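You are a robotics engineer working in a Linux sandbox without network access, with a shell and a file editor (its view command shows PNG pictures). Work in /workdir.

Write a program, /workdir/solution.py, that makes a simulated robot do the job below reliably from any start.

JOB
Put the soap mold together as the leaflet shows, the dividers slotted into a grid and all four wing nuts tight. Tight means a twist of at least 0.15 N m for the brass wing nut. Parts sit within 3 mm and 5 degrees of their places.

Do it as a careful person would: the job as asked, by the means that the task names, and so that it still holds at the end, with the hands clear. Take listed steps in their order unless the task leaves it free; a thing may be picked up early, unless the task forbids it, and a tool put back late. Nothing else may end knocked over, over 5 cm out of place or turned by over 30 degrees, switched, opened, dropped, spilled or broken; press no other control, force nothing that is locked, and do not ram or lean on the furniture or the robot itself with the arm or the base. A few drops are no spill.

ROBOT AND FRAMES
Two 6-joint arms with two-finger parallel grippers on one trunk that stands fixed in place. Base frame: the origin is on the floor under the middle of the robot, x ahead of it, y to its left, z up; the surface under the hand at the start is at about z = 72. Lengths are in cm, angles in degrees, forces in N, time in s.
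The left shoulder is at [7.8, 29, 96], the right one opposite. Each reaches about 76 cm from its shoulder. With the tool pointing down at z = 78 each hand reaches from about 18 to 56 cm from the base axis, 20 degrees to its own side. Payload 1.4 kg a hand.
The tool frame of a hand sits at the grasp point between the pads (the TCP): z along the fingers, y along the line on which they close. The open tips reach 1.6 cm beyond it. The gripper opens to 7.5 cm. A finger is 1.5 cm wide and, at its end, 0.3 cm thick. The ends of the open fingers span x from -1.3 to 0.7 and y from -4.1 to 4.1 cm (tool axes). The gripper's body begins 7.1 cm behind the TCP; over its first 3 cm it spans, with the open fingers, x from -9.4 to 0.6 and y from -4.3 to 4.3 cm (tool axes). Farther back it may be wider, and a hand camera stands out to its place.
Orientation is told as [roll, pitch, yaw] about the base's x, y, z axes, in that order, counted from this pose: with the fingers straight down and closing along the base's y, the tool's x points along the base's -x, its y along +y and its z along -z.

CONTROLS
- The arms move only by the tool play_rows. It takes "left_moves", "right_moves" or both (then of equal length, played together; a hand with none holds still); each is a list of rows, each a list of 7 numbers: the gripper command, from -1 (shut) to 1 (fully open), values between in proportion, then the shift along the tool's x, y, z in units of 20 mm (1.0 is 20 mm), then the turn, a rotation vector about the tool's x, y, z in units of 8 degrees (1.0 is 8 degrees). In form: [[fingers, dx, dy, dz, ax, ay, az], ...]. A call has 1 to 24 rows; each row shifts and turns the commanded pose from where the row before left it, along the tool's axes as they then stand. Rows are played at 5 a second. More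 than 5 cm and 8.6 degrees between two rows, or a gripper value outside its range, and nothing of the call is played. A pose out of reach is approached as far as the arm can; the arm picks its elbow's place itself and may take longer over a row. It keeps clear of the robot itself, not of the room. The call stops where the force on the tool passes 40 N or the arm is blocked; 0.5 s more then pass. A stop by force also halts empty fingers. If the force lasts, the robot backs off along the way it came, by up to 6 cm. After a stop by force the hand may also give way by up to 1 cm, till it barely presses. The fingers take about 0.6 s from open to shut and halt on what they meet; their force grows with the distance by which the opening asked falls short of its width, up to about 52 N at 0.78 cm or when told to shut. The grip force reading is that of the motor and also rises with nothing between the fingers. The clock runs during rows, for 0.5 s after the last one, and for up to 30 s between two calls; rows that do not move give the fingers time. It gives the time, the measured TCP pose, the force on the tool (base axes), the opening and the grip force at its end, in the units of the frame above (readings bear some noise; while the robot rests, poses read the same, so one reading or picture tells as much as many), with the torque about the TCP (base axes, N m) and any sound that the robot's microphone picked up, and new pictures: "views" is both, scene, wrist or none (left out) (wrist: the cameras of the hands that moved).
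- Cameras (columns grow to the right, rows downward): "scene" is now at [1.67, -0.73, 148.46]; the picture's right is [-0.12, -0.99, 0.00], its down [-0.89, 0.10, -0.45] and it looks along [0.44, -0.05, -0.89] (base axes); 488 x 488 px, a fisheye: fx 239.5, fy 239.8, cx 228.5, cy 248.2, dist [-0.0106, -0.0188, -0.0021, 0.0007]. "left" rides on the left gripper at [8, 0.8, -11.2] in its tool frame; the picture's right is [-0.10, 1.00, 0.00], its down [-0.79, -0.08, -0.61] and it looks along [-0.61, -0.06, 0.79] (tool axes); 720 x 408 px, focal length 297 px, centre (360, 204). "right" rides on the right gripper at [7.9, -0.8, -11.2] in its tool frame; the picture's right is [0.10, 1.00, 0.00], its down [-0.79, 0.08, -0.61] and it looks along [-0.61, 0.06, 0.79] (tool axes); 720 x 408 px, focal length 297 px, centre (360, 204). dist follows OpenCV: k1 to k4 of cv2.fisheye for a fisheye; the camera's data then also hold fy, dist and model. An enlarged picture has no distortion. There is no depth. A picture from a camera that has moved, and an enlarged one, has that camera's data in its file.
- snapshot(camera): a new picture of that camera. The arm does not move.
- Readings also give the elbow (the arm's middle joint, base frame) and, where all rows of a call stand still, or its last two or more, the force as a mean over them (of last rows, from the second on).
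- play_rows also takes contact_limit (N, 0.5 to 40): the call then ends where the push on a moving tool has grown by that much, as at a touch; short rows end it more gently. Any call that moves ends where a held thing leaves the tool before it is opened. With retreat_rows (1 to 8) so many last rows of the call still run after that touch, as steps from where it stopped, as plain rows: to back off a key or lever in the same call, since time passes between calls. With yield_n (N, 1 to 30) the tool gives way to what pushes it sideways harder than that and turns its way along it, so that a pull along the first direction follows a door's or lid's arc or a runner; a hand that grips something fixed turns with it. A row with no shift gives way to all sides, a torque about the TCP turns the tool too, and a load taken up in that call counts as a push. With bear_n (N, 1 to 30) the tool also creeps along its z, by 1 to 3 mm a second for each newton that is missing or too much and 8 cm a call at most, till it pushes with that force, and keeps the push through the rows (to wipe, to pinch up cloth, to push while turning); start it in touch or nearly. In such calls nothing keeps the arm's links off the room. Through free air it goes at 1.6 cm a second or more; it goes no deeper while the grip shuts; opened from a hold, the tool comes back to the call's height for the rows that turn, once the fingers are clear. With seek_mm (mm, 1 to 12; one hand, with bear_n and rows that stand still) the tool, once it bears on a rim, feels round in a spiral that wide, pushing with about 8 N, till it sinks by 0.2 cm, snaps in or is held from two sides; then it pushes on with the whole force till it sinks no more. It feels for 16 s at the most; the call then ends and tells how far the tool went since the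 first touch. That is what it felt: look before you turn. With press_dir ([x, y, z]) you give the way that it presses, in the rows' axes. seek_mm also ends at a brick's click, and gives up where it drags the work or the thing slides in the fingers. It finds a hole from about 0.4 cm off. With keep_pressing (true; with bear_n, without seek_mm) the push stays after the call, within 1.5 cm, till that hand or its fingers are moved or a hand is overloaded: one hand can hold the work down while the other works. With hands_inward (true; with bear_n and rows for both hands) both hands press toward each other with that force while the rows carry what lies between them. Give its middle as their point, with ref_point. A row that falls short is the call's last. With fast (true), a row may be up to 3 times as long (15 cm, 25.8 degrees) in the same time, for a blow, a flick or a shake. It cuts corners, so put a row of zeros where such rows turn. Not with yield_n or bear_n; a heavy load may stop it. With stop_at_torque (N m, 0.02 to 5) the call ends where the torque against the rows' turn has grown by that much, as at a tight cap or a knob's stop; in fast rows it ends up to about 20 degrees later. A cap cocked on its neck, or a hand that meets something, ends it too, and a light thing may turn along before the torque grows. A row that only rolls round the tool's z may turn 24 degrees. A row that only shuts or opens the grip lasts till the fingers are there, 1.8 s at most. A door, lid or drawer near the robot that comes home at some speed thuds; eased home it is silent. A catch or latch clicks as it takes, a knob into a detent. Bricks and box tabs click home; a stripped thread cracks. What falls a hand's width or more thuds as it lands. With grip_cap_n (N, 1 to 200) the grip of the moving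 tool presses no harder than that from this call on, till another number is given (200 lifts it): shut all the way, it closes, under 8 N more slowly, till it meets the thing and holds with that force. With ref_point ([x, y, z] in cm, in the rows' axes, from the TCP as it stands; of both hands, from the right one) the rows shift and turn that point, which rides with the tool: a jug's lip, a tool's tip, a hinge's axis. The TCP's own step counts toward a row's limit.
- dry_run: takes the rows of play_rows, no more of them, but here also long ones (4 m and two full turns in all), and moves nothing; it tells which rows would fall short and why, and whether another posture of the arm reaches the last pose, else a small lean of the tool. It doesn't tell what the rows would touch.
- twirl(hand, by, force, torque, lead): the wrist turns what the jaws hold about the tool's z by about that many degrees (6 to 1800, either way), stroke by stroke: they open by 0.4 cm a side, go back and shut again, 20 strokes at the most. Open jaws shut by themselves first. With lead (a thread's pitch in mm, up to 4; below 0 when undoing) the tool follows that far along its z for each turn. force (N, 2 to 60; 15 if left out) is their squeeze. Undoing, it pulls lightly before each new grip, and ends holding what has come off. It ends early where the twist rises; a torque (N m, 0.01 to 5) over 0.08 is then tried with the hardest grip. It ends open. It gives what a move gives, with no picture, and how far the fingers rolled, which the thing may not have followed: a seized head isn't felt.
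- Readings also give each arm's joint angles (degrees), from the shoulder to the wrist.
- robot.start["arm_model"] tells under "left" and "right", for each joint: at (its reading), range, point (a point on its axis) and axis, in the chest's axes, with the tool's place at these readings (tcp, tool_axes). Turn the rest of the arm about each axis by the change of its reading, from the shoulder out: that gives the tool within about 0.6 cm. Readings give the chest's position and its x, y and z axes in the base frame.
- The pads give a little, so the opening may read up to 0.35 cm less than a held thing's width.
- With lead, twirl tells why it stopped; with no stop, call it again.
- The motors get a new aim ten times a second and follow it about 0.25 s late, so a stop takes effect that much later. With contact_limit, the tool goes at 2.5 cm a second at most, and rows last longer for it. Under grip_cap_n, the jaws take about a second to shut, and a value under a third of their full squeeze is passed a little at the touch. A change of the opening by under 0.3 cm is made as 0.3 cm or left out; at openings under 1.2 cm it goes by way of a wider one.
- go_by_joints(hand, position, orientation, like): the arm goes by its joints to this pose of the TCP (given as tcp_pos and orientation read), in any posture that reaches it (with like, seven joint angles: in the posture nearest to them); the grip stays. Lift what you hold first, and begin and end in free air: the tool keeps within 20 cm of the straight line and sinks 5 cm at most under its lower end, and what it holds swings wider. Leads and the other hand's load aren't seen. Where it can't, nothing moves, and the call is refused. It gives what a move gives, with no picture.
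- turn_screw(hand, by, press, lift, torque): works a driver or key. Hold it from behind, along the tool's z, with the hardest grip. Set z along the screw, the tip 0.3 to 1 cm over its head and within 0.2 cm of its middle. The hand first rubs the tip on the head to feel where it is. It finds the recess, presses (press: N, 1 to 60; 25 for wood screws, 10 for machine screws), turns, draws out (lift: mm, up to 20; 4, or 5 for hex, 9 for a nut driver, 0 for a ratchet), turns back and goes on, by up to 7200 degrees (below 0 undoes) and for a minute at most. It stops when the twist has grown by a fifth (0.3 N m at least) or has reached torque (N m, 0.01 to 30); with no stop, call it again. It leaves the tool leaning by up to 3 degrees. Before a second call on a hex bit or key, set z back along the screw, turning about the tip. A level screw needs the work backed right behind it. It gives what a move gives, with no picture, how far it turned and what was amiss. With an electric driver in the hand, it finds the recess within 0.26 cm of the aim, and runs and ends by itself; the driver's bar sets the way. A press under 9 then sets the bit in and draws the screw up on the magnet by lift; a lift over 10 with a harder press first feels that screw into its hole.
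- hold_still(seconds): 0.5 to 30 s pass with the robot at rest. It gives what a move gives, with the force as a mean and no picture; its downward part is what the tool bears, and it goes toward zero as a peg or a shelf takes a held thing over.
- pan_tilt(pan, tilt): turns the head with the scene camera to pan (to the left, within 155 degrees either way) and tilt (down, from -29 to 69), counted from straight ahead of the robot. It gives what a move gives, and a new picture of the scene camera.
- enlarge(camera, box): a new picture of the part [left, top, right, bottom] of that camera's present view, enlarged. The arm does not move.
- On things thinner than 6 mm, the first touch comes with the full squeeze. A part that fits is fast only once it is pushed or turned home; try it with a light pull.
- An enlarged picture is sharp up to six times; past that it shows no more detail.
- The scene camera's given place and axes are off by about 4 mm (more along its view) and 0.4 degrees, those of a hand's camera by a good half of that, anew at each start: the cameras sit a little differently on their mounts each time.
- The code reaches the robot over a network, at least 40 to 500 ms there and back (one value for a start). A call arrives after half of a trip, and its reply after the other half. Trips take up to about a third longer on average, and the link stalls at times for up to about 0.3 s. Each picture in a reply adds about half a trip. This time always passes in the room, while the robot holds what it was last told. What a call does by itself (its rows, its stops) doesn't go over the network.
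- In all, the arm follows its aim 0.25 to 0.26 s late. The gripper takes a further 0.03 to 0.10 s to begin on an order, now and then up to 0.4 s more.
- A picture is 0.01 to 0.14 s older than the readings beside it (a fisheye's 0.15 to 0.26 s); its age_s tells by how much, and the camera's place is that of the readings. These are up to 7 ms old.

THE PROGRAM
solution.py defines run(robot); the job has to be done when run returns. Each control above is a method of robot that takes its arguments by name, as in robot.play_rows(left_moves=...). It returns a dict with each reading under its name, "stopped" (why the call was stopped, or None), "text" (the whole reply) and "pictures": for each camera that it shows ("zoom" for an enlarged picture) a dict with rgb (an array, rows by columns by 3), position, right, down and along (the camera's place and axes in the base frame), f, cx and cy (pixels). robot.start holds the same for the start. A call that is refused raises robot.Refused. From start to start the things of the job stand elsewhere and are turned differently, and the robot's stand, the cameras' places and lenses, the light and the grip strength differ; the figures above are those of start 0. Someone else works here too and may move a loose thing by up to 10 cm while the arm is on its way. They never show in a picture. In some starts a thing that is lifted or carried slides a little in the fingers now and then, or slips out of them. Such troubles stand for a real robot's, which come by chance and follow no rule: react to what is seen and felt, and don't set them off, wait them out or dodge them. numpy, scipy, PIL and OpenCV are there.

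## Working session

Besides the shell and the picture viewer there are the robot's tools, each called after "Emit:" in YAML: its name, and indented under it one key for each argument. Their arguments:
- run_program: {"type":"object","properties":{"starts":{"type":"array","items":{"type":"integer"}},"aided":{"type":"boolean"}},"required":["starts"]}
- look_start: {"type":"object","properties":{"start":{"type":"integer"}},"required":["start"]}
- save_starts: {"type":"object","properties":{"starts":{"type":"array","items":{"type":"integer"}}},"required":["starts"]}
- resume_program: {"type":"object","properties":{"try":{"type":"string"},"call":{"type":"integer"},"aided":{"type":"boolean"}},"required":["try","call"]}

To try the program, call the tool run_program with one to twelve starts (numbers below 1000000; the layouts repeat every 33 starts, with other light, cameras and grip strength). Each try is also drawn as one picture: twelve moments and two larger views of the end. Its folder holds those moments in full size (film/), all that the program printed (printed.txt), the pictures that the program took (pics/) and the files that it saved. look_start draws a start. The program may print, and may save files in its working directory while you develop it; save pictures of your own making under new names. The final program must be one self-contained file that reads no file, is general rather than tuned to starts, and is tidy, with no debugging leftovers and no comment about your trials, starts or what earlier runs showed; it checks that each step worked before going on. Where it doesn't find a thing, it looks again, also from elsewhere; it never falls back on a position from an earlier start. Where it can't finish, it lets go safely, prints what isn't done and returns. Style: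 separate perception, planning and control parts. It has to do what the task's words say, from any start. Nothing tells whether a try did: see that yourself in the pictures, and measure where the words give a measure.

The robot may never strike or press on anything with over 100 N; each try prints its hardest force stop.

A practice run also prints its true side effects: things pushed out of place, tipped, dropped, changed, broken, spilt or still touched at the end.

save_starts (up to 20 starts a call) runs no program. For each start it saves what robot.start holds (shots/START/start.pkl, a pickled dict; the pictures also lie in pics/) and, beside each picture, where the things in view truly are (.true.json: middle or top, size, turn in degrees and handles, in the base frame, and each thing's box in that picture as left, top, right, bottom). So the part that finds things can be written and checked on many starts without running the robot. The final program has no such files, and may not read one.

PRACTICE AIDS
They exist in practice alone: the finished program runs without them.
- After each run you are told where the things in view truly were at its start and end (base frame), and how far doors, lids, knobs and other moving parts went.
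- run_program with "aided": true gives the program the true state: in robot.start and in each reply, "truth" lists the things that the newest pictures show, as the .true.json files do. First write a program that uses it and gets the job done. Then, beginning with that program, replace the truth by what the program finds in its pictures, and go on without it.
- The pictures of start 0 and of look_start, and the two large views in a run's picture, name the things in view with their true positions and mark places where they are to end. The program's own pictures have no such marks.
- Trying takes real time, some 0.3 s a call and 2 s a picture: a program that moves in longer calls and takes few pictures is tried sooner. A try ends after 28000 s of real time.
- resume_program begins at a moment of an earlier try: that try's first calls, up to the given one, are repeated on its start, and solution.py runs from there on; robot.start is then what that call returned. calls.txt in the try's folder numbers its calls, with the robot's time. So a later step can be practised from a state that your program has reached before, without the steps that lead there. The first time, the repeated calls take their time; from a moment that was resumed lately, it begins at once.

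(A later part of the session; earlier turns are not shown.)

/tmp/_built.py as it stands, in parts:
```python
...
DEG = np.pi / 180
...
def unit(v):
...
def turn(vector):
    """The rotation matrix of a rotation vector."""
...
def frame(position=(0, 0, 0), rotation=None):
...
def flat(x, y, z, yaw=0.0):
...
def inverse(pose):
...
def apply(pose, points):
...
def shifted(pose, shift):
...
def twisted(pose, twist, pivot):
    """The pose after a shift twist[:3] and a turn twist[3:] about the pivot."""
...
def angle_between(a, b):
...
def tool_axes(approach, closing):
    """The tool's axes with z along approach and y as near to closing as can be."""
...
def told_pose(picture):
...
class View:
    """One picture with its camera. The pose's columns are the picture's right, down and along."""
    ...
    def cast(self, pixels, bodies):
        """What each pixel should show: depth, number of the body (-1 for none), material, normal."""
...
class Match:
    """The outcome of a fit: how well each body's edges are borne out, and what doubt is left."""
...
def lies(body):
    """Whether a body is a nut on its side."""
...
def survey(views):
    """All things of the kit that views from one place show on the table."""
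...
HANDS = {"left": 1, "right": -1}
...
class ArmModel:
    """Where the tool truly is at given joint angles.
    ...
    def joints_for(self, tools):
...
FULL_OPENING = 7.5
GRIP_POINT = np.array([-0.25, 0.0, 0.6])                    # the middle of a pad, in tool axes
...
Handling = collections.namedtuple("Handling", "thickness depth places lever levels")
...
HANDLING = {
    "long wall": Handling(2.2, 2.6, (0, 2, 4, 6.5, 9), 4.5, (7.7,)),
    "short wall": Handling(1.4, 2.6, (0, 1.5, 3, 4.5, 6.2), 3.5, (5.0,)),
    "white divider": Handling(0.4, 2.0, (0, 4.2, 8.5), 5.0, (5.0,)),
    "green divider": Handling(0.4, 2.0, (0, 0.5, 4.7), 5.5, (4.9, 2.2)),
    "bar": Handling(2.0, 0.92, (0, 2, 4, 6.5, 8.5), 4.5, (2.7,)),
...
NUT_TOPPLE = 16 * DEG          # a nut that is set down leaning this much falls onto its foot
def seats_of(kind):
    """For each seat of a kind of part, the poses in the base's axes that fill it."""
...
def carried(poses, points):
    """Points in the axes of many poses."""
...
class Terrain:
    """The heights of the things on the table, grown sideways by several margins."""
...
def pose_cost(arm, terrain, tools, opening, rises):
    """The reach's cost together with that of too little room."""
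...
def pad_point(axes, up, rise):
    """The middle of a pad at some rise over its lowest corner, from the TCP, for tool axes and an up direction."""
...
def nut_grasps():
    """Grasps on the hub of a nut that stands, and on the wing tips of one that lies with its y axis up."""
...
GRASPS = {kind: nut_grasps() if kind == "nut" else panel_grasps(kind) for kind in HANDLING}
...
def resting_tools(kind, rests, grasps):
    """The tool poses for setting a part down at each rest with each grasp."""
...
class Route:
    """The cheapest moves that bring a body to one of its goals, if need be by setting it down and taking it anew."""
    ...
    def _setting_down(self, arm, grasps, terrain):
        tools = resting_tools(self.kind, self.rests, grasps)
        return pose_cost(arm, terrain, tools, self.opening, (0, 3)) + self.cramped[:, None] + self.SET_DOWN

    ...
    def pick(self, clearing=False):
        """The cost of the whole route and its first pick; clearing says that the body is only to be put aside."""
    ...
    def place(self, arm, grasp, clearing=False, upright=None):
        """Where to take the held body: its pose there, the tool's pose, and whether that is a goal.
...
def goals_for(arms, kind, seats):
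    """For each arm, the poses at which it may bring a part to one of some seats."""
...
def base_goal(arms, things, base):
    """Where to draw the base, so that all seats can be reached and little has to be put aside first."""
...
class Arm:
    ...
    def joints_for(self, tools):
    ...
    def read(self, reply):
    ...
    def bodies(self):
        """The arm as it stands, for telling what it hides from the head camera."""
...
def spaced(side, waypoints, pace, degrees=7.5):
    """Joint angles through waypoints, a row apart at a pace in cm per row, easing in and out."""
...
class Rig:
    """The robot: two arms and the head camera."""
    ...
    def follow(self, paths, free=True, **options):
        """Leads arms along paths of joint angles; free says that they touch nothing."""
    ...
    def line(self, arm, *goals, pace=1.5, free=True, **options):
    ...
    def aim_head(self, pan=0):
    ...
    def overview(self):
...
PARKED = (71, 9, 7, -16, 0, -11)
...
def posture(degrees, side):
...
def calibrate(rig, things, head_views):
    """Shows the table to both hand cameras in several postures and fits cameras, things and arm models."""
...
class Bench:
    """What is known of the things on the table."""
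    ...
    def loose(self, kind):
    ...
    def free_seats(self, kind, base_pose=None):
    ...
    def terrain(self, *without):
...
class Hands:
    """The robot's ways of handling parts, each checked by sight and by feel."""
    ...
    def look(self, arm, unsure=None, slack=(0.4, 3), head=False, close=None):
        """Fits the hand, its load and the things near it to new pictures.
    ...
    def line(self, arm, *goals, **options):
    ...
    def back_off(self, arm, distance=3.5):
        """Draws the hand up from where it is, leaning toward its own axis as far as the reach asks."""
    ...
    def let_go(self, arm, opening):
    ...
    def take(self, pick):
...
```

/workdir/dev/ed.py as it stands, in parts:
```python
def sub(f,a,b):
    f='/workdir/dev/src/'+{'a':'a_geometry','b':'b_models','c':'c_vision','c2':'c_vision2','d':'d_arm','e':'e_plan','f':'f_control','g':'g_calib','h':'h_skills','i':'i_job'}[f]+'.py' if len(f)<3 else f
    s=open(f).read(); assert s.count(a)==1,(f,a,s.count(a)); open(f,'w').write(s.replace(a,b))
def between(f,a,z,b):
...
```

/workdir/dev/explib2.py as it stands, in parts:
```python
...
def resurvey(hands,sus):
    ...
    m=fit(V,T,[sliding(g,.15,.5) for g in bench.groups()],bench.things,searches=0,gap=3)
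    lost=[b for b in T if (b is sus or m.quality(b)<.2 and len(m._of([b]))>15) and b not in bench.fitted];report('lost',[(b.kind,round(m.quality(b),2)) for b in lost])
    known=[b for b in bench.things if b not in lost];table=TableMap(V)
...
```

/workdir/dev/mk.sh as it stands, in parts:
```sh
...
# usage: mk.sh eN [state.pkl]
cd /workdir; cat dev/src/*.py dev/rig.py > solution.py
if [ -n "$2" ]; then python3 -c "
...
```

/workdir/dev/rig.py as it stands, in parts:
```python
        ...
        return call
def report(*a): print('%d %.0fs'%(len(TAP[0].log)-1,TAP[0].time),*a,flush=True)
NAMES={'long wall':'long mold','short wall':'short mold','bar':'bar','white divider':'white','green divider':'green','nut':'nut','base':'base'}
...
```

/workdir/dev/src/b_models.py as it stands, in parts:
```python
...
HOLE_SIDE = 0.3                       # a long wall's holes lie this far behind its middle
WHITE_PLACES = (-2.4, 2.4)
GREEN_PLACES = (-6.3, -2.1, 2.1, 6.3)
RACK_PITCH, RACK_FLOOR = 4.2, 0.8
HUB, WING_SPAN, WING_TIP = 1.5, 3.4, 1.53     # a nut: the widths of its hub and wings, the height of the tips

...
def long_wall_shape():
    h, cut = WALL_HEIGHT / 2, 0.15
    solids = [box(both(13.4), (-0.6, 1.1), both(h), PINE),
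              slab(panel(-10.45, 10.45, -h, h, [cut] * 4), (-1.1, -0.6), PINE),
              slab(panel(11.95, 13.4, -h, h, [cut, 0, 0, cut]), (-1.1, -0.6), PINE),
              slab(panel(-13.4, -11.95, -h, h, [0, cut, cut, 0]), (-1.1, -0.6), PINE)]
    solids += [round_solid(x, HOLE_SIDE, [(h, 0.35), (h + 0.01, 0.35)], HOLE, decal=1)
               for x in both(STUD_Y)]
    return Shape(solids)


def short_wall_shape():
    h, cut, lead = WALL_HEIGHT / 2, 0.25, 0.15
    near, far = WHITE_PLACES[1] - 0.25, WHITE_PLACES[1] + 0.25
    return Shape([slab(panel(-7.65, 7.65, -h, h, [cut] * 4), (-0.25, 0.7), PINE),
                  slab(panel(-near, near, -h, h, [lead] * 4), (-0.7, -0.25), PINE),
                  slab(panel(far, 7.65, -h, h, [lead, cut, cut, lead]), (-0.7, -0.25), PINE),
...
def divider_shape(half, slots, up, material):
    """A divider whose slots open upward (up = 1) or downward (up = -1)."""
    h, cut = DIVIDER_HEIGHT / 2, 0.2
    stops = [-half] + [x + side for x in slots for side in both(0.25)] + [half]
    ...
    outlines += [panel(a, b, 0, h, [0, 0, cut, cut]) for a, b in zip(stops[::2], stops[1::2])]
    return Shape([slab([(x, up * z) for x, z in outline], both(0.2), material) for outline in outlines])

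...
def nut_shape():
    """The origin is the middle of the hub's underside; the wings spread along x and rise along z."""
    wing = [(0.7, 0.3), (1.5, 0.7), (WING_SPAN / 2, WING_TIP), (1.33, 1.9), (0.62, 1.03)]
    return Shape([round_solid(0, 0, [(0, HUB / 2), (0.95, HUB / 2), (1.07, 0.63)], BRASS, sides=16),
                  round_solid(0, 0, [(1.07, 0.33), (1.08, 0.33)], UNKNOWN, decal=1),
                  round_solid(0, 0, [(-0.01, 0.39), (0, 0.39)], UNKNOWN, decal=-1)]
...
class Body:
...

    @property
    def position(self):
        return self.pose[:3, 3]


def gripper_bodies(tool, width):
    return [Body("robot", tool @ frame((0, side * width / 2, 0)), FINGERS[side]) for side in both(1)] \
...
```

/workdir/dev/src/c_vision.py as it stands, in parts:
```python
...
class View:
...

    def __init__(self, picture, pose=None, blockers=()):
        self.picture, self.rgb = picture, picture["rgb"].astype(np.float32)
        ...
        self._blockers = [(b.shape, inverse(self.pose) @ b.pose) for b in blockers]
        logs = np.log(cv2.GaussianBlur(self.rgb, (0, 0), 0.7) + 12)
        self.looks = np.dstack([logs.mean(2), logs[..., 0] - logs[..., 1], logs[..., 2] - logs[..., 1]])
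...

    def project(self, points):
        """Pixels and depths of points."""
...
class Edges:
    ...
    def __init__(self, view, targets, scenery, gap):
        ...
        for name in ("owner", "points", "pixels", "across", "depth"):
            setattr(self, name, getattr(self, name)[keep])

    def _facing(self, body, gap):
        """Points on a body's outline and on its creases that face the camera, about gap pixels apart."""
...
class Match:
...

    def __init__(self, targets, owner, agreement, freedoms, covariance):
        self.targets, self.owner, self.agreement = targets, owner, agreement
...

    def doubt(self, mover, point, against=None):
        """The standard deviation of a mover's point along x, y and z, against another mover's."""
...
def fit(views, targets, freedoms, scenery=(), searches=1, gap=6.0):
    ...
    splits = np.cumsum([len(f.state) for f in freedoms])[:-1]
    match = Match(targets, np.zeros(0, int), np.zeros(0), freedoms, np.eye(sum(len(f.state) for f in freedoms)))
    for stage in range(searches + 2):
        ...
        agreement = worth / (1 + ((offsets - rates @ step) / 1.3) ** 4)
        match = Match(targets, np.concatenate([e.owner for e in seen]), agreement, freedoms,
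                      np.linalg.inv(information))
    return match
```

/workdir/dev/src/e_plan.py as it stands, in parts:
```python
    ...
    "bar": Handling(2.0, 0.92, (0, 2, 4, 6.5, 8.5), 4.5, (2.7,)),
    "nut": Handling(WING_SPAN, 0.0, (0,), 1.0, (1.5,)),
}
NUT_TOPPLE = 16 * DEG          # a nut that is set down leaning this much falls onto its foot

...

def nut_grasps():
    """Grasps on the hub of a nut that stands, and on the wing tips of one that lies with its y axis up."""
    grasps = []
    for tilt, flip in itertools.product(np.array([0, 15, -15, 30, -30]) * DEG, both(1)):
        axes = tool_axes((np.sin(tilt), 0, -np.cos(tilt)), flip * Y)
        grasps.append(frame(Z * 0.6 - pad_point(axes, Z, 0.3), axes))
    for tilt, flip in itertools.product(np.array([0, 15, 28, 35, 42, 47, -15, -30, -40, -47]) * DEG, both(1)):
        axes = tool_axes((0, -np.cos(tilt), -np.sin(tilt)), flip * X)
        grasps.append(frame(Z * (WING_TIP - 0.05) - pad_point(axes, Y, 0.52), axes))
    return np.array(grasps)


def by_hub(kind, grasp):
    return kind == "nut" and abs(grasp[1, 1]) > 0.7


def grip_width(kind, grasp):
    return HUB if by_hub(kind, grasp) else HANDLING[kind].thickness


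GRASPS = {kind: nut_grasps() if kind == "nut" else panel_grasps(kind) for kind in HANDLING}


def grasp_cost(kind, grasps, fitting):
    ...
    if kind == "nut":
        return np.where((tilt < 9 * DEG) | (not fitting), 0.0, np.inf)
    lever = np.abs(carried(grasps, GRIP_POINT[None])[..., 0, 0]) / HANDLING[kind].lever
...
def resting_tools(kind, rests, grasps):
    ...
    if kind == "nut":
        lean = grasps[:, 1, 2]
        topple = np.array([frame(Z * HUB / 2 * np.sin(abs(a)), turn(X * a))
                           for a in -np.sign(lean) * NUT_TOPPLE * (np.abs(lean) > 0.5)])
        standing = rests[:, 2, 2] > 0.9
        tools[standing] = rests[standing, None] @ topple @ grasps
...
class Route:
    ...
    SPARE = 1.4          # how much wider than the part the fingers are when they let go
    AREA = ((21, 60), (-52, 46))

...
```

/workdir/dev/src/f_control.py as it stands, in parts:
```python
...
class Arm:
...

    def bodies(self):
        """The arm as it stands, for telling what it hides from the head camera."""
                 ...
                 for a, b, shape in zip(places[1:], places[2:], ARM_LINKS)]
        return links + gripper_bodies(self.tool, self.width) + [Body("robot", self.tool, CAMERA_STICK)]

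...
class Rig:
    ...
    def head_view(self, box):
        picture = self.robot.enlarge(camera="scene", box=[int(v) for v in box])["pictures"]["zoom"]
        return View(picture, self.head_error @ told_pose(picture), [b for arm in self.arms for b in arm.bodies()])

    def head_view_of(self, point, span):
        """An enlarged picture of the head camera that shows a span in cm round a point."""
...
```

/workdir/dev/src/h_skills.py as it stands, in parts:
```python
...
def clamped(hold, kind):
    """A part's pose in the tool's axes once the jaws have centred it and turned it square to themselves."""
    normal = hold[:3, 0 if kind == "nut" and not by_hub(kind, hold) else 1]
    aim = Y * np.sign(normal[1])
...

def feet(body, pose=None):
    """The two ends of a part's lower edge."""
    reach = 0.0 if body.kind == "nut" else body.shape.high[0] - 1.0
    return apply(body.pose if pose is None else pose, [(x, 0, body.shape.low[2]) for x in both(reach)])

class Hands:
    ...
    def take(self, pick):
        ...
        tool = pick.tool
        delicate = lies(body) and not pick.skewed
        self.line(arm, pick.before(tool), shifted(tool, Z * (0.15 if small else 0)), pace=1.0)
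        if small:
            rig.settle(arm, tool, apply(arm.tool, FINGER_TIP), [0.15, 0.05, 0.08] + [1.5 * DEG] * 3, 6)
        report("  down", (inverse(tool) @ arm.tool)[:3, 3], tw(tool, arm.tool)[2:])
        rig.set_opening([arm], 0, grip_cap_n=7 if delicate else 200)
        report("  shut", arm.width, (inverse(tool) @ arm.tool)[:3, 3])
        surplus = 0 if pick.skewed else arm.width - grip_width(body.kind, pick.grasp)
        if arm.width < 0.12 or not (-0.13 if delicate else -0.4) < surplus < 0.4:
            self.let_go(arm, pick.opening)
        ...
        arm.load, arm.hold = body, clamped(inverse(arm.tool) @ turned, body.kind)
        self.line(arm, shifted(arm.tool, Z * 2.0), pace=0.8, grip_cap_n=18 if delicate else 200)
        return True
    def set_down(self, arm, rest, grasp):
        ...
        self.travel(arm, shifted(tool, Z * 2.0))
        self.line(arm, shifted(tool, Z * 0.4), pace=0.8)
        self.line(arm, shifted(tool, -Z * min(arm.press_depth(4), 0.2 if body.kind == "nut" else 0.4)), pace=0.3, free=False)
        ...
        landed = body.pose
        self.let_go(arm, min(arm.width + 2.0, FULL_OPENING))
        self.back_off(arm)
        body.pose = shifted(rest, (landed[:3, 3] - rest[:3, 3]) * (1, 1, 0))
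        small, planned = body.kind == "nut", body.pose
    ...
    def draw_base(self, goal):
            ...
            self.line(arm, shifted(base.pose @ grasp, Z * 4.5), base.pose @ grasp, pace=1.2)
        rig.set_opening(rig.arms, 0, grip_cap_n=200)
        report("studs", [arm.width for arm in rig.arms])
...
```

```bash
cd /workdir; cat > /tmp/p.py <<'E'
import sys; sys.path.insert(0,'/workdir/dev')
from ed import *
sub('b','WHITE_PLACES = (-2.4, 2.4)','WHITE_PLACES = (-2.467, 2.467)')
sub('b','(-6.3, -2.1, 2.1, 6.3)','(-6.48, -2.16, 2.16, 6.48)')
sub('b','''HUB, WING_SPAN, WING_TIP = 1.5, 3.4, 1.53     # a nut: the widths of its hub and wings, the height of the tips''',
 '''HUB, HUB_HEIGHT, WING_SPAN = 1.5, 1.07, 3.4   # a nut's hub and wings''')
sub('b','(WING_SPAN / 2, WING_TIP)','(WING_SPAN / 2, 1.53)')
sub('b','(0.95, HUB / 2), (1.07, 0.63)','(0.95, HUB / 2), (HUB_HEIGHT, 0.63)')
sub('b','[(1.07, 0.33), (1.08, 0.33)]','[(HUB_HEIGHT, 0.33), (HUB_HEIGHT + 0.01, 0.33)]')
sub('b','h, cut = WALL_HEIGHT / 2, 0.15\n','h, cut, near, far = WALL_HEIGHT / 2, 0.12, STUD_Y - 0.74, STUD_Y + 0.74\n')
sub('b','panel(-10.45, 10.45,','panel(-near, near,')
sub('b','panel(11.95, 13.4,','panel(far, 13.4,')
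sub('b','panel(-13.4, -11.95,','panel(-13.4, -far,')
sub('b','[(h, 0.35), (h + 0.01, 0.35)], HOLE, decal=1)\n               for x in both(STUD_Y)','[(h, 0.33), (h + 0.01, 0.33)], HOLE, decal=1)\n               for x in both(STUD_Y)')
sub('b','[(h, 0.35), (h + 0.01, 0.35)]','[(h, 0.33), (h + 0.01, 0.33)]')
s=open('/workdir/dev/src/b_models.py').read().replace('(-0.25, 0.7)','(-0.18, 0.7)').replace('(-0.7, -0.25)','(-0.7, -0.18)').replace('WALL_HEIGHT / 2, 0.25, 0.15','WALL_HEIGHT / 2, 0.3, 0.1')
open('/workdir/dev/src/b_models.py','w').write(s)
between('b','    h, cut = DIVIDER_HEIGHT / 2, 0.2','    return Shape([slab([(x, up','''    h, cut, lead = DIVIDER_HEIGHT / 2, 0.25, 0.08
    stops = [-half] + [x + side for x in slots for side in both(0.24)] + [half]
    outlines = [panel(-half, half, -h, -0.05, [cut, cut, 0, 0])]
    outlines += [panel(a, b, -0.05, h, [0, 0, cut if b == half else lead, cut if a == -half else lead])
                 for a, b in zip(stops[::2], stops[1::2])]
''')
# veiled points
sub('c','def __init__(self, picture, pose=None, blockers=()):','def __init__(self, picture, pose=None, blockers=(), veils=()):')
sub('c','''        logs = np.log(''','''        self._veils = [(b.shape, inverse(self.pose) @ b.pose) for b in veils]
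        logs = np.log(''')
sub('c','''    def project(self, points):''','''    @property
    def veils(self):
        """Parts of the robot that are only roughly known: what lies behind them may or may not show."""
        return [Body("robot", self.pose @ pose, shape) for shape, pose in self._veils]

    def project(self, points):''')
sub('c','''            setattr(self, name, getattr(self, name)[keep])
''','''            setattr(self, name, getattr(self, name)[keep])
        self.veiled = view.cast(self.pixels, view.veils)[1] >= 0
''')
between('c','    def __init__(self, targets, owner, agreement','    def doubt','''    def __init__(self, targets, seen, agreement, freedoms, covariance):
        self.targets, self.agreement = targets, agreement
        self.owner = np.concatenate([np.zeros(0, int)] + [edges.owner for edges in seen])
        self.veiled = np.concatenate([np.zeros(0, bool)] + [edges.veiled for edges in seen])
        self.freedoms, self.covariance = freedoms, covariance

    def _of(self, bodies):
        return np.isin(self.owner, [self.targets.index(b) for b in bodies or self.targets])

    def expected(self, *bodies):
        """How many edge points should show."""
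        return float(np.where(self.veiled, self.agreement, 1)[self._of(bodies)].sum())

    def support(self, *bodies):
        return float(self.agreement[self._of(bodies)].sum())

    def quality(self, *bodies):
        return self.support(*bodies) / (self.expected(*bodies) + 3)

''')
sub('c','Match(targets, np.zeros(0, int), np.zeros(0),','Match(targets, [], np.zeros(0),')
sub('c','''Match(targets, np.concatenate([e.owner for e in seen]), agreement, freedoms,
                      np.linalg.inv(information))''','Match(targets, seen, agreement, freedoms, np.linalg.inv(information))')
sub('f','''        return View(picture, self.head_error @ told_pose(picture), [b for arm in self.arms for b in arm.bodies()])''',
'''        return View(picture, self.head_error @ told_pose(picture),
                    [body for arm in self.arms for body in gripper_bodies(arm.tool, arm.width)],
                    [body for arm in self.arms for body in arm.links()])''')
sub('f','    def bodies(self):','    def links(self):')
sub('f','links + gripper_bodies(self.tool, self.width) + [Body','links + [Body')
# nut grasps
between('e','def nut_grasps():','GRASPS = ','''def nut_grasps():
    """Grasps across the hub of a nut that stands, and on the hub's ends for one that lies with its y axis up."""
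    grasps = []
    for tilt, flip in itertools.product(np.array([0, 15, -15, 30, -30]) * DEG, both(1)):
        axes = tool_axes((np.sin(tilt), 0, -np.cos(tilt)), flip * Y)
        grasps.append(frame(Z * 0.6 - pad_point(axes, Z, 0.3), axes))
    for tilt, flip in itertools.product(np.array([0, 15, -15, 28, -28, 38, -38, 47, -47]) * DEG, both(1)):
        axes = tool_axes((np.sin(tilt), -np.cos(tilt), 0), flip * Z)
        depth = PINCH + 0.25 * abs(tilt)
        grasps.append(frame((0, HUB / 2 - depth / 3, HUB_HEIGHT / 2) - pad_point(axes, Y, depth * 2 / 3), axes))
    return np.array(grasps)


def pinches(kind, grasp):
    """Whether a grasp holds a nut by the ends of its hub."""
    return kind == "nut" and abs(grasp[2, 1]) > 0.7


def grip_width(kind, grasp):
    return HUB_HEIGHT if pinches(kind, grasp) else HANDLING[kind].thickness


''')
sub('e','Handling(WING_SPAN, 0.0, (0,), 1.0, (1.5,))','Handling(HUB, 0.0, (0,), 1.0, (1.05,))')
sub('e','NUT_TOPPLE = 16 * DEG  ','PINCH = 0.45                   # how deep the fingertips go on the hub of a nut that lies\nNUT_TOPPLE = 33 * DEG  ')
sub('e','(7.7,)','(7.25,)');sub('e','(2.7,)','(2.25,)')
sub('e','np.where((tilt < 9 * DEG) | (not fitting), 0.0, np.inf)','np.where((tilt < 9 * DEG) | (not fitting), 0.0, np.inf)')
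between('e','        lean = grasps[:, 1, 2]','        standing = ','''        leans = NUT_TOPPLE * (np.abs(grasps[:, 2, 1]) > 0.7)
        topple = np.array([frame(Z * HUB / 2 * np.sin(lean), turn(unit(np.cross(Z, grasp[:3, 2])) * lean))
                           for lean, grasp in zip(leans, grasps)])
''')
between('h','    normal = hold[:3, 0 if','\n\n\ndef feet','''    normal = hold[:3, 2 if pinches(kind, inverse(hold)) else 1]
    aim = Y * np.sign(normal[1])
    hold = twisted(hold, np.r_[0, 0, 0, unit(np.cross(normal, aim)) * angle_between(normal, aim)], GRIP_POINT)
    return shifted(hold, -Y * apply(hold, Z * HUB_HEIGHT / 2 * (kind == "nut"))[1])''')
sub('h','        delicate = lies(body) and not pick.skewed\n','')
sub('h','grip_cap_n=7 if delicate else 200','grip_cap_n=200')
sub('h','(-0.13 if delicate else -0.4) < surplus < 0.4','abs(surplus) < 0.4')
sub('h',', pace=0.8, grip_cap_n=18 if delicate else 200)',', pace=0.8)')
sub('h','[0.15, 0.05, 0.08] + [1.5 * DEG] * 3, 6)','[0.12, 0.25, 0.07] + [2 * DEG] * 3, 4)')
sub('h','''        self.let_go(arm, min(arm.width + 2.0, FULL_OPENING))
        self.back_off(arm)
''','''        if pinches(body.kind, grasp) and rest[2, 2] > 0.9:
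            self.let_go(arm, arm.width + 0.7)
            away = -unit(tool[:3, 2] * (1, 1, 0))
            self.line(arm, shifted(arm.tool, 2.0 * away + 0.3 * Z), pace=0.4, free=False)
        else:
            self.let_go(arm, min(arm.width + 2.0, FULL_OPENING))
        self.back_off(arm)
''')
sub('dev/rig.py',"def report(*a): print('%d %.0fs'%(len(TAP[0].log)-1,TAP[0].time),*a,flush=True)","""TRACE=open('trace.txt','w')
def report(*a): print('%d %.0fs'%(len(TAP[0].log)-1,TAP[0].time),*a,flush=True,file=TRACE)""")
E
python3 /tmp/p.py; sed -i 's/len(m._of(\[b\]))>15/m.expected(b)>15/' dev/explib2.py
cat dev/explib2.py - > dev/e17.py <<'E'
def go(robot):
    MAX_CALLS[0]=190;MAX_WALL[0]=420
    rig=Rig(robot)
    rig.follow({a:spaced(a.side,[a.joints,posture(PARKED,a.side)],3.5) for a in rig.arms})
    rig.aim_head();V=rig.overview();things=survey(V)
    calibrate(rig,things,V)
    bench=Bench(things);hands=Hands(rig,bench);arms=rig.arms;base=bench.base
    goal=base_goal(arms,things,base)
    for nut in bench.loose('nut'):
      for n in range(4):
        if not lies(nut): break
        try:
            r=Route(arms,nut,goals_for(arms,'nut',bench.free_seats('nut',goal)),bench.terrain(nut))
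            cost,p=r.pick(True)
            if p is None or p.skewed: report('nopick',nut.position);print('-',end='');break
            if not hands.take(p): continue
            a=p.arm;m=hands.look(a,close=nut.position);report('  held',round(m.quality(nut),2),a.width,tw(p.grasp,inverse(a.hold)),'tilt %.0f'%(angle_between(p.grasp[:3,2],-Y)/DEG),short(true_of(nut)))
            pose,tool,fin=r.place(a,inverse(a.hold),True,upright=True)
            try: hands.set_down(a,pose,inverse(a.hold))
            finally: t=true_of(nut);report('  RESULT',short(t));print('U' if t['tilt']<10 else 'L',end='')
        except Astray as e:
            report('ASTRAY',e);print('a',end='');resurvey(hands,nut)
        except Trouble as e:
            report('TROUBLE',e);print('t',end='');resurvey(hands,nut)
      print(' ',end='')
E
sh dev/mk.sh e17
```

```text
(no output)
```

Emit:
run_program:
  starts: [0,11,3,7]
  aided: true

```text
start 0: the program ran to its end; ended at 42 s after 13 calls; force stops 0; side effects: none; picture: runs/023_start0/film.png
truly, at the start (base frame, cm): long mold wall middle [49.6, 15.8, 74.5], turned 1.0 degrees; short mold wall middle [59.3, -30.0, 74.5], turned -83.0 degrees; dark clamp bar middle [38.5, -48.8, 72.6], turned -29.0 degrees; long mold wall middle [59.3, 23.2, 74.5], turned -4.0 degrees; short mold wall middle [68.0, -28.6, 74.5], turned -96.0 degrees; dark clamp bar middle [56.3, 46.7, 72.6], turned 139.0 degrees; long white divider middle [49.4, 33.7, 75.0], turned 2.0 degrees; long white divider middle [49.5, 29.5, 75.0], turned 2.0 degrees; short green divider middle [45.6, -20.9, 75.0], turned 5.0 degrees; short green divider middle [46.0, -25.1, 75.0], turned 5.0 degrees; short green divider middle [46.4, -29.3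, 75.0], turned 5.0 degrees; short green divider middle [46.8, -33.5, 75.0], turned 5.0 degrees; brass wing nut middle [40.3, -7.5, 72.7], turned 163.0 degrees; brass wing nut middle [35.6, -20.3, 72.7], turned -95.0 degrees; brass wing nut middle [36.9, 5.0, 72.7], turned 28.0 degrees; brass wing nut middle [39.4, -38.6, 72.7], turned 1.0 degrees
truly, at the end (base frame, cm): long mold wall middle [49.6, 15.8, 74.5], turned 1.0 degrees; short mold wall middle [59.3, -30.0, 74.5], turned -83.0 degrees; dark clamp bar middle [38.5, -48.8, 72.6], turned -29.0 degrees; long mold wall middle [59.3, 23.2, 74.5], turned -4.0 degrees; short mold wall middle [68.0, -28.6, 74.5], turned -96.0 degrees; dark clamp bar middle [56.3, 46.7, 72.6], turned 139.0 degrees; long white divider middle [49.4, 33.7, 75.0], turned 2.0 degrees; long white divider middle [49.5, 29.5, 75.0], turned 2.0 degrees; short green divider middle [45.6, -20.9, 75.0], turned 5.0 degrees; short green divider middle [46.0, -25.1, 75.0], turned 5.0 degrees; short green divider middle [46.4, -29.3, 75.0], turned 5.0 degrees; short green divider middle [46.8, -33.5, 75.0], turned 5.0 degrees; brass wing nut middle [40.3, -7.5, 72.7], turned 163.0 degrees; brass wing nut middle [35.6, -20.3, 72.7], turned -95.0 degrees; brass wing nut middle [36.9, 5.0, 72.7], turned 28.0 degrees; brass wing nut middle [39.4, -38.6, 72.7], turned 1.0 degrees
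- - - - wall 87 s, cpu 28 s, 14 calls

start 11: the program ran to its end; ended at 38 s after 13 calls; force stops 0; side effects: none; picture: runs/023_start11/film.png
truly, at the start (base frame, cm): long mold wall middle [52.9, 22.5, 74.5], turned 174.0 degrees; short mold wall middle [65.6, -32.4, 74.5], turned -130.0 degrees; dark clamp bar middle [47.8, -43.3, 72.6], turned -11.0 degrees; long mold wall middle [55.5, 28.9, 74.5], turned -4.0 degrees; short mold wall middle [33.2, -28.0, 74.5], turned -111.0 degrees; dark clamp bar middle [39.0, 49.6, 72.6], turned 35.0 degrees; long white divider middle [52.0, 39.1, 75.0], turned 0.0 degrees; long white divider middle [52.0, 34.9, 75.0], turned 0.0 degrees; short green divider middle [46.5, -19.4, 75.0], turned 2.0 degrees; short green divider middle [46.7, -23.6, 75.0], turned 2.0 degrees; short green divider middle [46.8, -27.8, 75.0], turned 2.0 degrees; short green divider middle [46.9, -32.0, 75.0], turned 2.0 degrees; brass wing nut middle [32.7, -9.4, 72.7], turned 80.0 degrees; brass wing nut middle [29.8, 21.9, 72.7], turned 73.0 degrees; brass wing nut middle [24.6, -10.3, 72.7], turned -3.0 degrees; brass wing nut middle [29.1, 5.6, 72.7], turned -150.0 degrees
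truly, at the end (base frame, cm): long mold wall middle [52.9, 22.5, 74.5], turned 174.0 degrees; short mold wall middle [65.6, -32.4, 74.5], turned -130.0 degrees; dark clamp bar middle [47.8, -43.3, 72.6], turned -11.0 degrees; long mold wall middle [55.5, 28.9, 74.5], turned -4.0 degrees; short mold wall middle [33.2, -28.0, 74.5], turned -111.0 degrees; dark clamp bar middle [39.0, 49.6, 72.6], turned 35.0 degrees; long white divider middle [52.0, 39.1, 75.0], turned 0.0 degrees; long white divider middle [52.0, 34.9, 75.0], turned 0.0 degrees; short green divider middle [46.5, -19.4, 75.0], turned 2.0 degrees; short green divider middle [46.7, -23.6, 75.0], turned 2.0 degrees; short green divider middle [46.8, -27.8, 75.0], turned 2.0 degrees; short green divider middle [46.9, -32.0, 75.0], turned 2.0 degrees; brass wing nut middle [32.7, -9.4, 72.7], turned 80.0 degrees; brass wing nut middle [29.8, 21.9, 72.7], turned 73.0 degrees; brass wing nut middle [24.6, -10.3, 72.7], turned -3.0 degrees; brass wing nut middle [29.1, 5.6, 72.7], turned -150.0 degrees
- - - - wall 86 s, cpu 27 s, 14 calls

start 3: the program ran to its end; ended at 40 s after 13 calls; force stops 0; side effects: none; picture: runs/023_start3/film.png
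truly, at the start (base frame, cm): long mold wall middle [57.0, 18.9, 74.5], turned -2.0 degrees; short mold wall middle [36.7, 1.9, 74.5], turned 102.0 degrees; dark clamp bar middle [56.9, -49.1, 72.6], turned -5.0 degrees; long mold wall middle [47.3, 24.4, 74.5], turned 3.0 degrees; short mold wall middle [61.6, -32.1, 74.5], turned 83.0 degrees; dark clamp bar middle [39.0, 43.7, 72.6], turned 129.0 degrees; long white divider middle [59.4, 37.1, 75.0], turned 7.0 degrees; long white divider middle [59.9, 33.0, 75.0], turned 7.0 degrees; short green divider middle [47.3, -22.6, 75.0], turned -9.0 degrees; short green divider middle [46.7, -26.7, 75.0], turned -9.0 degrees; short green divider middle [46.0, -30.9, 75.0], turned -9.0 degrees; short green divider middle [45.3, -35.0, 75.0], turned -9.0 degrees; brass wing nut middle [34.1, -10.3, 72.7], turned -91.0 degrees; brass wing nut middle [29.1, -14.4, 72.7], turned -142.0 degrees; brass wing nut middle [31.2, 3.2, 72.7], turned -98.0 degrees; brass wing nut middle [53.4, -42.5, 72.7], turned -15.0 degrees
truly, at the end (base frame, cm): long mold wall middle [57.0, 18.9, 74.5], turned -2.0 degrees; short mold wall middle [36.7, 1.9, 74.5], turned 102.0 degrees; dark clamp bar middle [56.9, -49.1, 72.6], turned -5.0 degrees; long mold wall middle [47.3, 24.4, 74.5], turned 3.0 degrees; short mold wall middle [61.6, -32.1, 74.5], turned 83.0 degrees; dark clamp bar middle [39.0, 43.7, 72.6], turned 129.0 degrees; long white divider middle [59.4, 37.1, 75.0], turned 7.0 degrees; long white divider middle [59.9, 33.0, 75.0], turned 7.0 degrees; short green divider middle [47.3, -22.6, 75.0], turned -9.0 degrees; short green divider middle [46.7, -26.7, 75.0], turned -9.0 degrees; short green divider middle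 [46.0, -30.9, 75.0], turned -9.0 degrees; short green divider middle [45.3, -35.0, 75.0], turned -9.0 degrees; brass wing nut middle [34.1, -10.3, 72.7], turned -91.0 degrees; brass wing nut middle [29.1, -14.4, 72.7], turned -142.0 degrees; brass wing nut middle [31.2, 3.2, 72.7], turned -98.0 degrees; brass wing nut middle [53.4, -42.5, 72.7], turned -15.0 degrees
- - - - wall 84 s, cpu 27 s, 14 calls

start 7: the program ran to its end; ended at 43 s after 13 calls; force stops 0; side effects: none; picture: runs/023_start7/film.png
truly, at the start (base frame, cm): long mold wall middle [54.3, 12.9, 74.5], turned 6.0 degrees; short mold wall middle [61.0, -35.8, 74.5], turned -109.0 degrees; dark clamp bar middle [47.4, -53.3, 72.6], turned 32.0 degrees; long mold wall middle [55.2, 18.6, 74.5], turned 3.0 degrees; short mold wall middle [70.3, -32.6, 74.5], turned -93.0 degrees; dark clamp bar middle [64.8, 43.5, 72.6], turned -142.0 degrees; long white divider middle [54.5, 29.9, 75.0], turned 2.0 degrees; long white divider middle [54.7, 25.7, 75.0], turned 2.0 degrees; short green divider middle [44.5, -28.3, 75.0], turned 3.0 degrees; short green divider middle [44.7, -32.5, 75.0], turned 3.0 degrees; short green divider middle [44.9, -36.7, 75.0], turned 3.0 degrees; short green divider middle [45.1, -40.9, 75.0], turned 3.0 degrees; brass wing nut middle [32.4, 5.6, 72.7], turned 128.0 degrees; brass wing nut middle [36.9, -1.7, 72.7], turned -93.0 degrees; brass wing nut middle [39.3, 4.5, 72.7], turned 54.0 degrees; brass wing nut middle [44.0, 5.9, 72.7], turned 102.0 degrees
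truly, at the end (base frame, cm): long mold wall middle [54.3, 12.9, 74.5], turned 6.0 degrees; short mold wall middle [61.0, -35.8, 74.5], turned -109.0 degrees; dark clamp bar middle [47.4, -53.3, 72.6], turned 32.0 degrees; long mold wall middle [55.2, 18.6, 74.5], turned 3.0 degrees; short mold wall middle [70.3, -32.6, 74.5], turned -93.0 degrees; dark clamp bar middle [64.8, 43.5, 72.6], turned -142.0 degrees; long white divider middle [54.5, 29.9, 75.0], turned 2.0 degrees; long white divider middle [54.7, 25.7, 75.0], turned 2.0 degrees; short green divider middle [44.5, -28.3, 75.0], turned 3.0 degrees; short green divider middle [44.7, -32.5, 75.0], turned 3.0 degrees; short green divider middle [44.9, -36.7, 75.0], turned 3.0 degrees; short green divider middle [45.1, -40.9, 75.0], turned 3.0 degrees; brass wing nut middle [32.4, 5.6, 72.7], turned 128.0 degrees; brass wing nut middle [36.9, -1.7, 72.7], turned -93.0 degrees; brass wing nut middle [39.3, 4.5, 72.7], turned 54.0 degrees; brass wing nut middle [44.0, 5.9, 72.7], turned 102.0 degrees
- - - - wall 88 s, cpu 30 s, 14 calls
```

```bash
cd /workdir; cat > dev/t29.py <<'E'
exec(open('/workdir/dev/lib.py').read())
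import e_dummy if False else None
E
cat > dev/t29.py <<'E'
exec(open('/workdir/dev/lib.py').read())
G=GRASPS['nut'];rest=frame((40,0,72))
T=resting_tools('nut',rest[None],G)[0]
ter=Terrain([])
for g,t in list(zip(G,T))[10::2]:
  for op in (1.8,2.9):
    P=carried(t[None],ter.HAND+np.outer(ter.SIDES*op/2,Y))[0]
    m=P[:,2]-72-ter.OVER_TABLE;i=m.argmin()
    print(np.round(g[:3,3],2),op,t[:3,2],round(m[i],2),ter.HAND[i],round(P[i,2]-72,2),end=' | ')
  print()
E
python3 dev/t29.py; cat dev/t20.py
```

```text
[-0.02  1.85  0.54] 1.8 [ 0.   -0.84 -0.54] 0.16 [-0.52  0.24  1.55] 0.06 | [-0.02  1.85  0.54] 2.9 [ 0.   -0.84 -0.54] -0.3 [-0.52  0.24  1.55] -0.4 | 
[-0.27  1.91  0.54] 1.8 [ 0.22 -0.81 -0.54] 0.2 [-0.52  0.24  1.55] 0.1 | [-0.27  1.91  0.54] 2.9 [ 0.22 -0.81 -0.54] -0.26 [-0.52  0.24  1.55] -0.36 | 
[0.27 1.87 0.54] 1.8 [-0.22 -0.81 -0.54] 0.18 [-0.52  0.24  1.55] 0.08 | [0.27 1.87 0.54] 2.9 [-0.22 -0.81 -0.54] -0.28 [-0.52  0.24  1.55] -0.38 | 
[-0.37  1.88  0.54] 1.8 [ 0.39 -0.74 -0.54] 0.15 [-0.52  0.24  1.55] 0.05 | [-0.37  1.88  0.54] 2.9 [ 0.39 -0.74 -0.54] -0.31 [-0.52  0.24  1.55] -0.41 | 
[0.23 1.79 0.54] 1.8 [-0.39 -0.74 -0.54] 0.08 [-0.52  0.24  1.55] -0.02 | [0.23 1.79 0.54] 2.9 [-0.39 -0.74 -0.54] -0.39 [-0.52  0.24  1.55] -0.49 | 
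[-0.51  1.79  0.54] 1.8 [ 0.52 -0.66 -0.54] 0.09 [-0.52  0.24  1.55] -0.01 | [-0.51  1.79  0.54] 2.9 [ 0.52 -0.66 -0.54] -0.37 [-0.52  0.24  1.55] -0.47 | 
[0.06 1.68 0.54] 1.8 [-0.52 -0.66 -0.54] -0.1 [-0.52  0.24  1.55] -0.2 | [0.06 1.68 0.54] 2.9 [-0.52 -0.66 -0.54] -0.56 [-0.52  0.24  1.55] -0.66 | 
[-0.63  1.66  0.54] 1.8 [ 0.61 -0.57 -0.54] 0.02 [-0.52  0.24  1.55] -0.08 | [-0.63  1.66  0.54] 2.9 [ 0.61 -0.57 -0.54] -0.44 [-0.52  0.24  1.55] -0.54 | 
[-0.65  1.53  0.54] 1.8 [-0.61 -0.57 -0.54] -0.53 [-0.52  0.24  1.55] -0.63 | [-0.65  1.53  0.54] 2.9 [-0.61 -0.57 -0.54] -1.0 [-0.52  0.24  1.55] -1.1 | 
from lib import *
class FakeArm:
    def __init__(s,hand):
        s.hand,s.side=hand,HANDS[hand];s.model=ArmModel(s.side);s.joints=posture(PARKED,s.side);s.load=None;s.width=s.opening=4
arms=[FakeArm(h) for h in HANDS]
LL=layouts();ims=[]
def go_to(arm,terrain,tool):
    q=arm.model.joints_for(tool);legs=way_through_air(arm,terrain,q);arm.joints=q
def others(things,b): return [t for t in things if t is not b]
def do(things,body,route,clearing,log,extra):
    for n in range(5):
        r=route()
        cost,p=r.pick(clearing)
        if p is None: log.append('FAIL '+body.kind+str(body.position[:2]));return None
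        a=p.arm;a.opening=a.width=p.opening;t=p.tool
        try:
            go_to(a,Terrain(things),p.before(t))
            a.load,a.hold=body,inverse(p.grasp);a.opening=a.width=HANDLING[body.kind].thickness;a.joints=a.model.joints_for(shifted(t,Z*2))
            pose,tool,fin=r.place(a,p.grasp,clearing,upright=(body.kind!='nut') if p.skewed else None)
            go_to(a,r.terrain,shifted(tool,Z*(HANDLING[body.kind].levels[0]+1 if fin else 2)))
        except Trouble as e: log.append('TROUBLE %s %s'%(body.kind,e));a.load=None;return None
        a.load=None;body.pose=pose;a.joints=a.model.joints_for(shifted(tool,Z*3))
        if p.skew.any() or not fin or cost>1.2: log.append('%s%s%s c%.1f t%.0f%s'%(a.hand[0].upper(),':',body.kind[:5],cost,angle_between(t[:3,2],-Z)/DEG,' skew%s'%np.rint(p.skew/DEG).astype(int) if p.skew.any() else '')) if body.kind!='nut' or cost>4 else None
        if not fin: extra.append(Body(body.kind,pose))
        if fin or clearing: return pose
    log.append('LOOP '+body.kind)
for s in map(int,sys.argv[1:]):
    t0=time.time();things=LL[s];base=things[0];log=[];extra=[];orig=[Body(b.kind,b.pose) for b in things]
    for a in arms: a.joints=posture(PARKED,a.side)
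    goal=base_goal(arms,things,base);block=in_the_way(things,base,goal)
    future=Body('base',goal)
    for b in block:
        if b.kind not in HANDLING or 'div' in b.kind: log.append('FIXED '+b.kind);continue
        seats=[[goal@p for p in seat] for seat in seats_of(b.kind)]
        do(things,b,lambda:Route(arms,b,goals_for(arms,b.kind,seats),Terrain(others(things,b)),Terrain([future]+[t for t in things[1:] if t is not b and t not in in_the_way(things,base,goal)]),[grown(corridor(base,goal),2),grown(footprint(future),4.5)]),True,log,extra)
    try:
        for a in arms: g=stud_grasp(a,Terrain(things[1:]),base,goal)[1];log.append('stud t%.0f'%(angle_between(g[:3,2],-Z)/DEG))
    except Trouble as e: log.append(str(e))
    base.pose=goal;extra.append(future);done=[]
    for kind in HANDLING:
        seats=[[goal@p for p in seat] for seat in seats_of(kind)]
        for _ in range(len(seats)):
            loose=[b for b in things if b.kind==kind and b not in done]
            mk=lambda b:Route(arms,b,goals_for(arms,kind,seats),Terrain(others(things,b)))
            b=min(loose,key=lambda b:b.position[0])
            pose=do(things,b,lambda:mk(b),False,log,extra);done.append(b)
            if pose is not None: seats=[st for st in seats if length(st[0][:3,3]-pose[:3,3])>1]
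            else: things.remove(b)
    print(s,'%.0fs'%(time.time()-t0),'base',orig[0].position[:2],goal[:2,3],[b.kind[:5] for b in block],' | '.join(log),flush=True)
    ims.append(draw_layout(orig,str(s),extra=extra))
mont(ims,'/tmp/m%s.png'%sys.argv[1],4)
```

```bash
cd /workdir; cat > /tmp/p.py <<'E'
import sys; sys.path.insert(0,'/workdir/dev')
from ed import *
sub('e','''        return pose_cost(arm, terrain, tools, self.opening, (0, 3)) + self.cramped[:, None] + self.SET_DOWN''',
'''        toppling = np.outer(self.rests[:, 2, 2] > 0.9, [pinches(self.kind, grasp) for grasp in grasps])
        cost = np.zeros(toppling.shape)
        for some, opening in ((toppling, HUB_HEIGHT + 0.3), (~toppling, self.opening)):
            cost[some] = pose_cost(arm, terrain, tools[some], opening, (0, 3))
        return cost + self.cramped[:, None] + self.SET_DOWN''')
E
python3 /tmp/p.py
cat > dev/t30.py <<'E'
from lib import *
class FakeArm:
    def __init__(s,hand):
        s.hand,s.side=hand,HANDS[hand];s.model=ArmModel(s.side);s.joints=posture(PARKED,s.side);s.load=None;s.width=s.opening=4
arms=[FakeArm(h) for h in HANDS];LL=layouts()
for s in map(int,sys.argv[1:]):
    things=LL[s];base=things[0];goal=flat(36,base.position[1],72)
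    seats=[[goal@p for p in seat] for seat in seats_of('nut')]
    for b in things:
        if b.kind!='nut': continue
        t0=time.time();r=Route(arms,b,goals_for(arms,'nut',seats),Terrain([t for t in things if t is not b]))
        c,p=r.pick(True)
        if p is None: print(s,b.position[:2],'none');continue
        pose,tool,fin=r.place(p.arm,p.grasp,True)
        print(s,b.position[:2],'%.1f'%c,p.arm.hand,'tilt %.0f'%(angle_between(p.tool[:3,2],-Z)/DEG),p.skew/DEG,'->',pose[:2,3],'up' if pose[2,2]>.9 else 'lies',np.rint(p.arm.model.joints_for(tool)/DEG),'%.0fs'%(time.time()-t0))
E
cd dev; python3 t30.py 0 11 3 7
```

```text
0 [ 39.84 -37.12] 2.1 right tilt 47 [0. 0. 0.] -> [ 21. -52.] up [-30.  58.  12. -38. -50. -38.] 1s
0 [ 37.   -19.78] 2.6 right tilt 15 [0. 0. 0.] -> [39. -1.] up [  42.   52.   54. -161.  -14.  -99.] 1s
0 [40.79 -8.09] 2.0 left tilt 47 [0. 0. 0.] -> [39. -4.] up [ -50.   53.   45. -155.   -6.  -94.] 1s
0 [36.74  5.95] 2.0 left tilt 15 [0. 0. 0.] -> [30. -4.] up [ -33.   51.   32. -119.  -48.   44.] 1s
11 [29.76  5.76] 2.3 left tilt 15 [0. 0. 0.] -> [39.  5.] up [-57.  73. -26. -29.  55.  21.] 1s
11 [24.86 -8.53] 2.3 right tilt 28 [0. 0. 0.] -> [39. -4.] up [ 58.  68. -15. -43. -56. -12.] 1s
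11 [31.97 -8.53] 2.3 left tilt 15 [0. 0. 0.] -> [33. -7.] up [ -57.   52.   50. -158.   -7.  -94.] 1s
11 [29.08 23.12] 2.3 left tilt 15 [0. 0. 0.] -> [36.  5.] up [ -21.   51.   56. -159.  -28.   70.] 1s
3 [33.11  2.96] 2.2 right tilt 38 [0. 0. 0.] -> [ 30. -34.] up [-33.  61.   6. -26.  44.  52.] 1s
3 [ 35.94 -10.46] 1.9 right tilt 47 [0. 0. 0.] -> [ 30. -34.] up [-36.  58.  13. -35.  47.  45.] 1s
3 [ 30.54 -15.46] 1.9 left tilt 15 [0. 0. 0.] -> [ 30. -25.] up [ -53.   69.  -10. -107.  -34.   64.] 1s
3 [ 54.32 -41.87] 1.9 right tilt 15 [0. 0. 0.] -> [ 30. -52.] up [-21.  67. -10. -25. -50. -39.] 1s
7 [38.37 -1.68] 1.5 left tilt 15 [0. 0. 0.] -> [ 39. -10.] up [ -36.   57.   20. -127.  -32.   66.] 1s
7 [43.68  5.96] 1.8 right tilt 38 [0. 0. 0.] -> [36. 17.] up [ 74.  73. -25. -81. -50.  39.] 1s
7 [39.2   5.15] 1.5 left tilt 15 [0. 0. 0.] -> [30. 14.] up [ -2.  47.  35. -78. -57.  -5.] 1s
7 [32.21  5.14] 1.5 left tilt 15 [0. 0. 0.] -> [36. 14.] up [ -55.   47.   56. -140.   46.  -47.] 1s
```

```bash
cd /workdir; cat > /tmp/p.py <<'E'
import sys; sys.path.insert(0,'/workdir/dev')
from ed import *
sub('e','''        return np.where((tilt < 9 * DEG) | (not fitting), 0.0, np.inf)''','''        slant = np.arcsin(np.abs(grasps[..., 0, 2]))
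        return np.where((tilt < 9 * DEG) | (not fitting), 0.6 * (slant / (45 * DEG)) ** 2, np.inf)''')
sub('e','AREA = ((21, 60), (-52, 46))','AREA = ((24, 60), (-46, 46))')
E
python3 /tmp/p.py; sh dev/mk.sh e17
```

```text
(no output)
```

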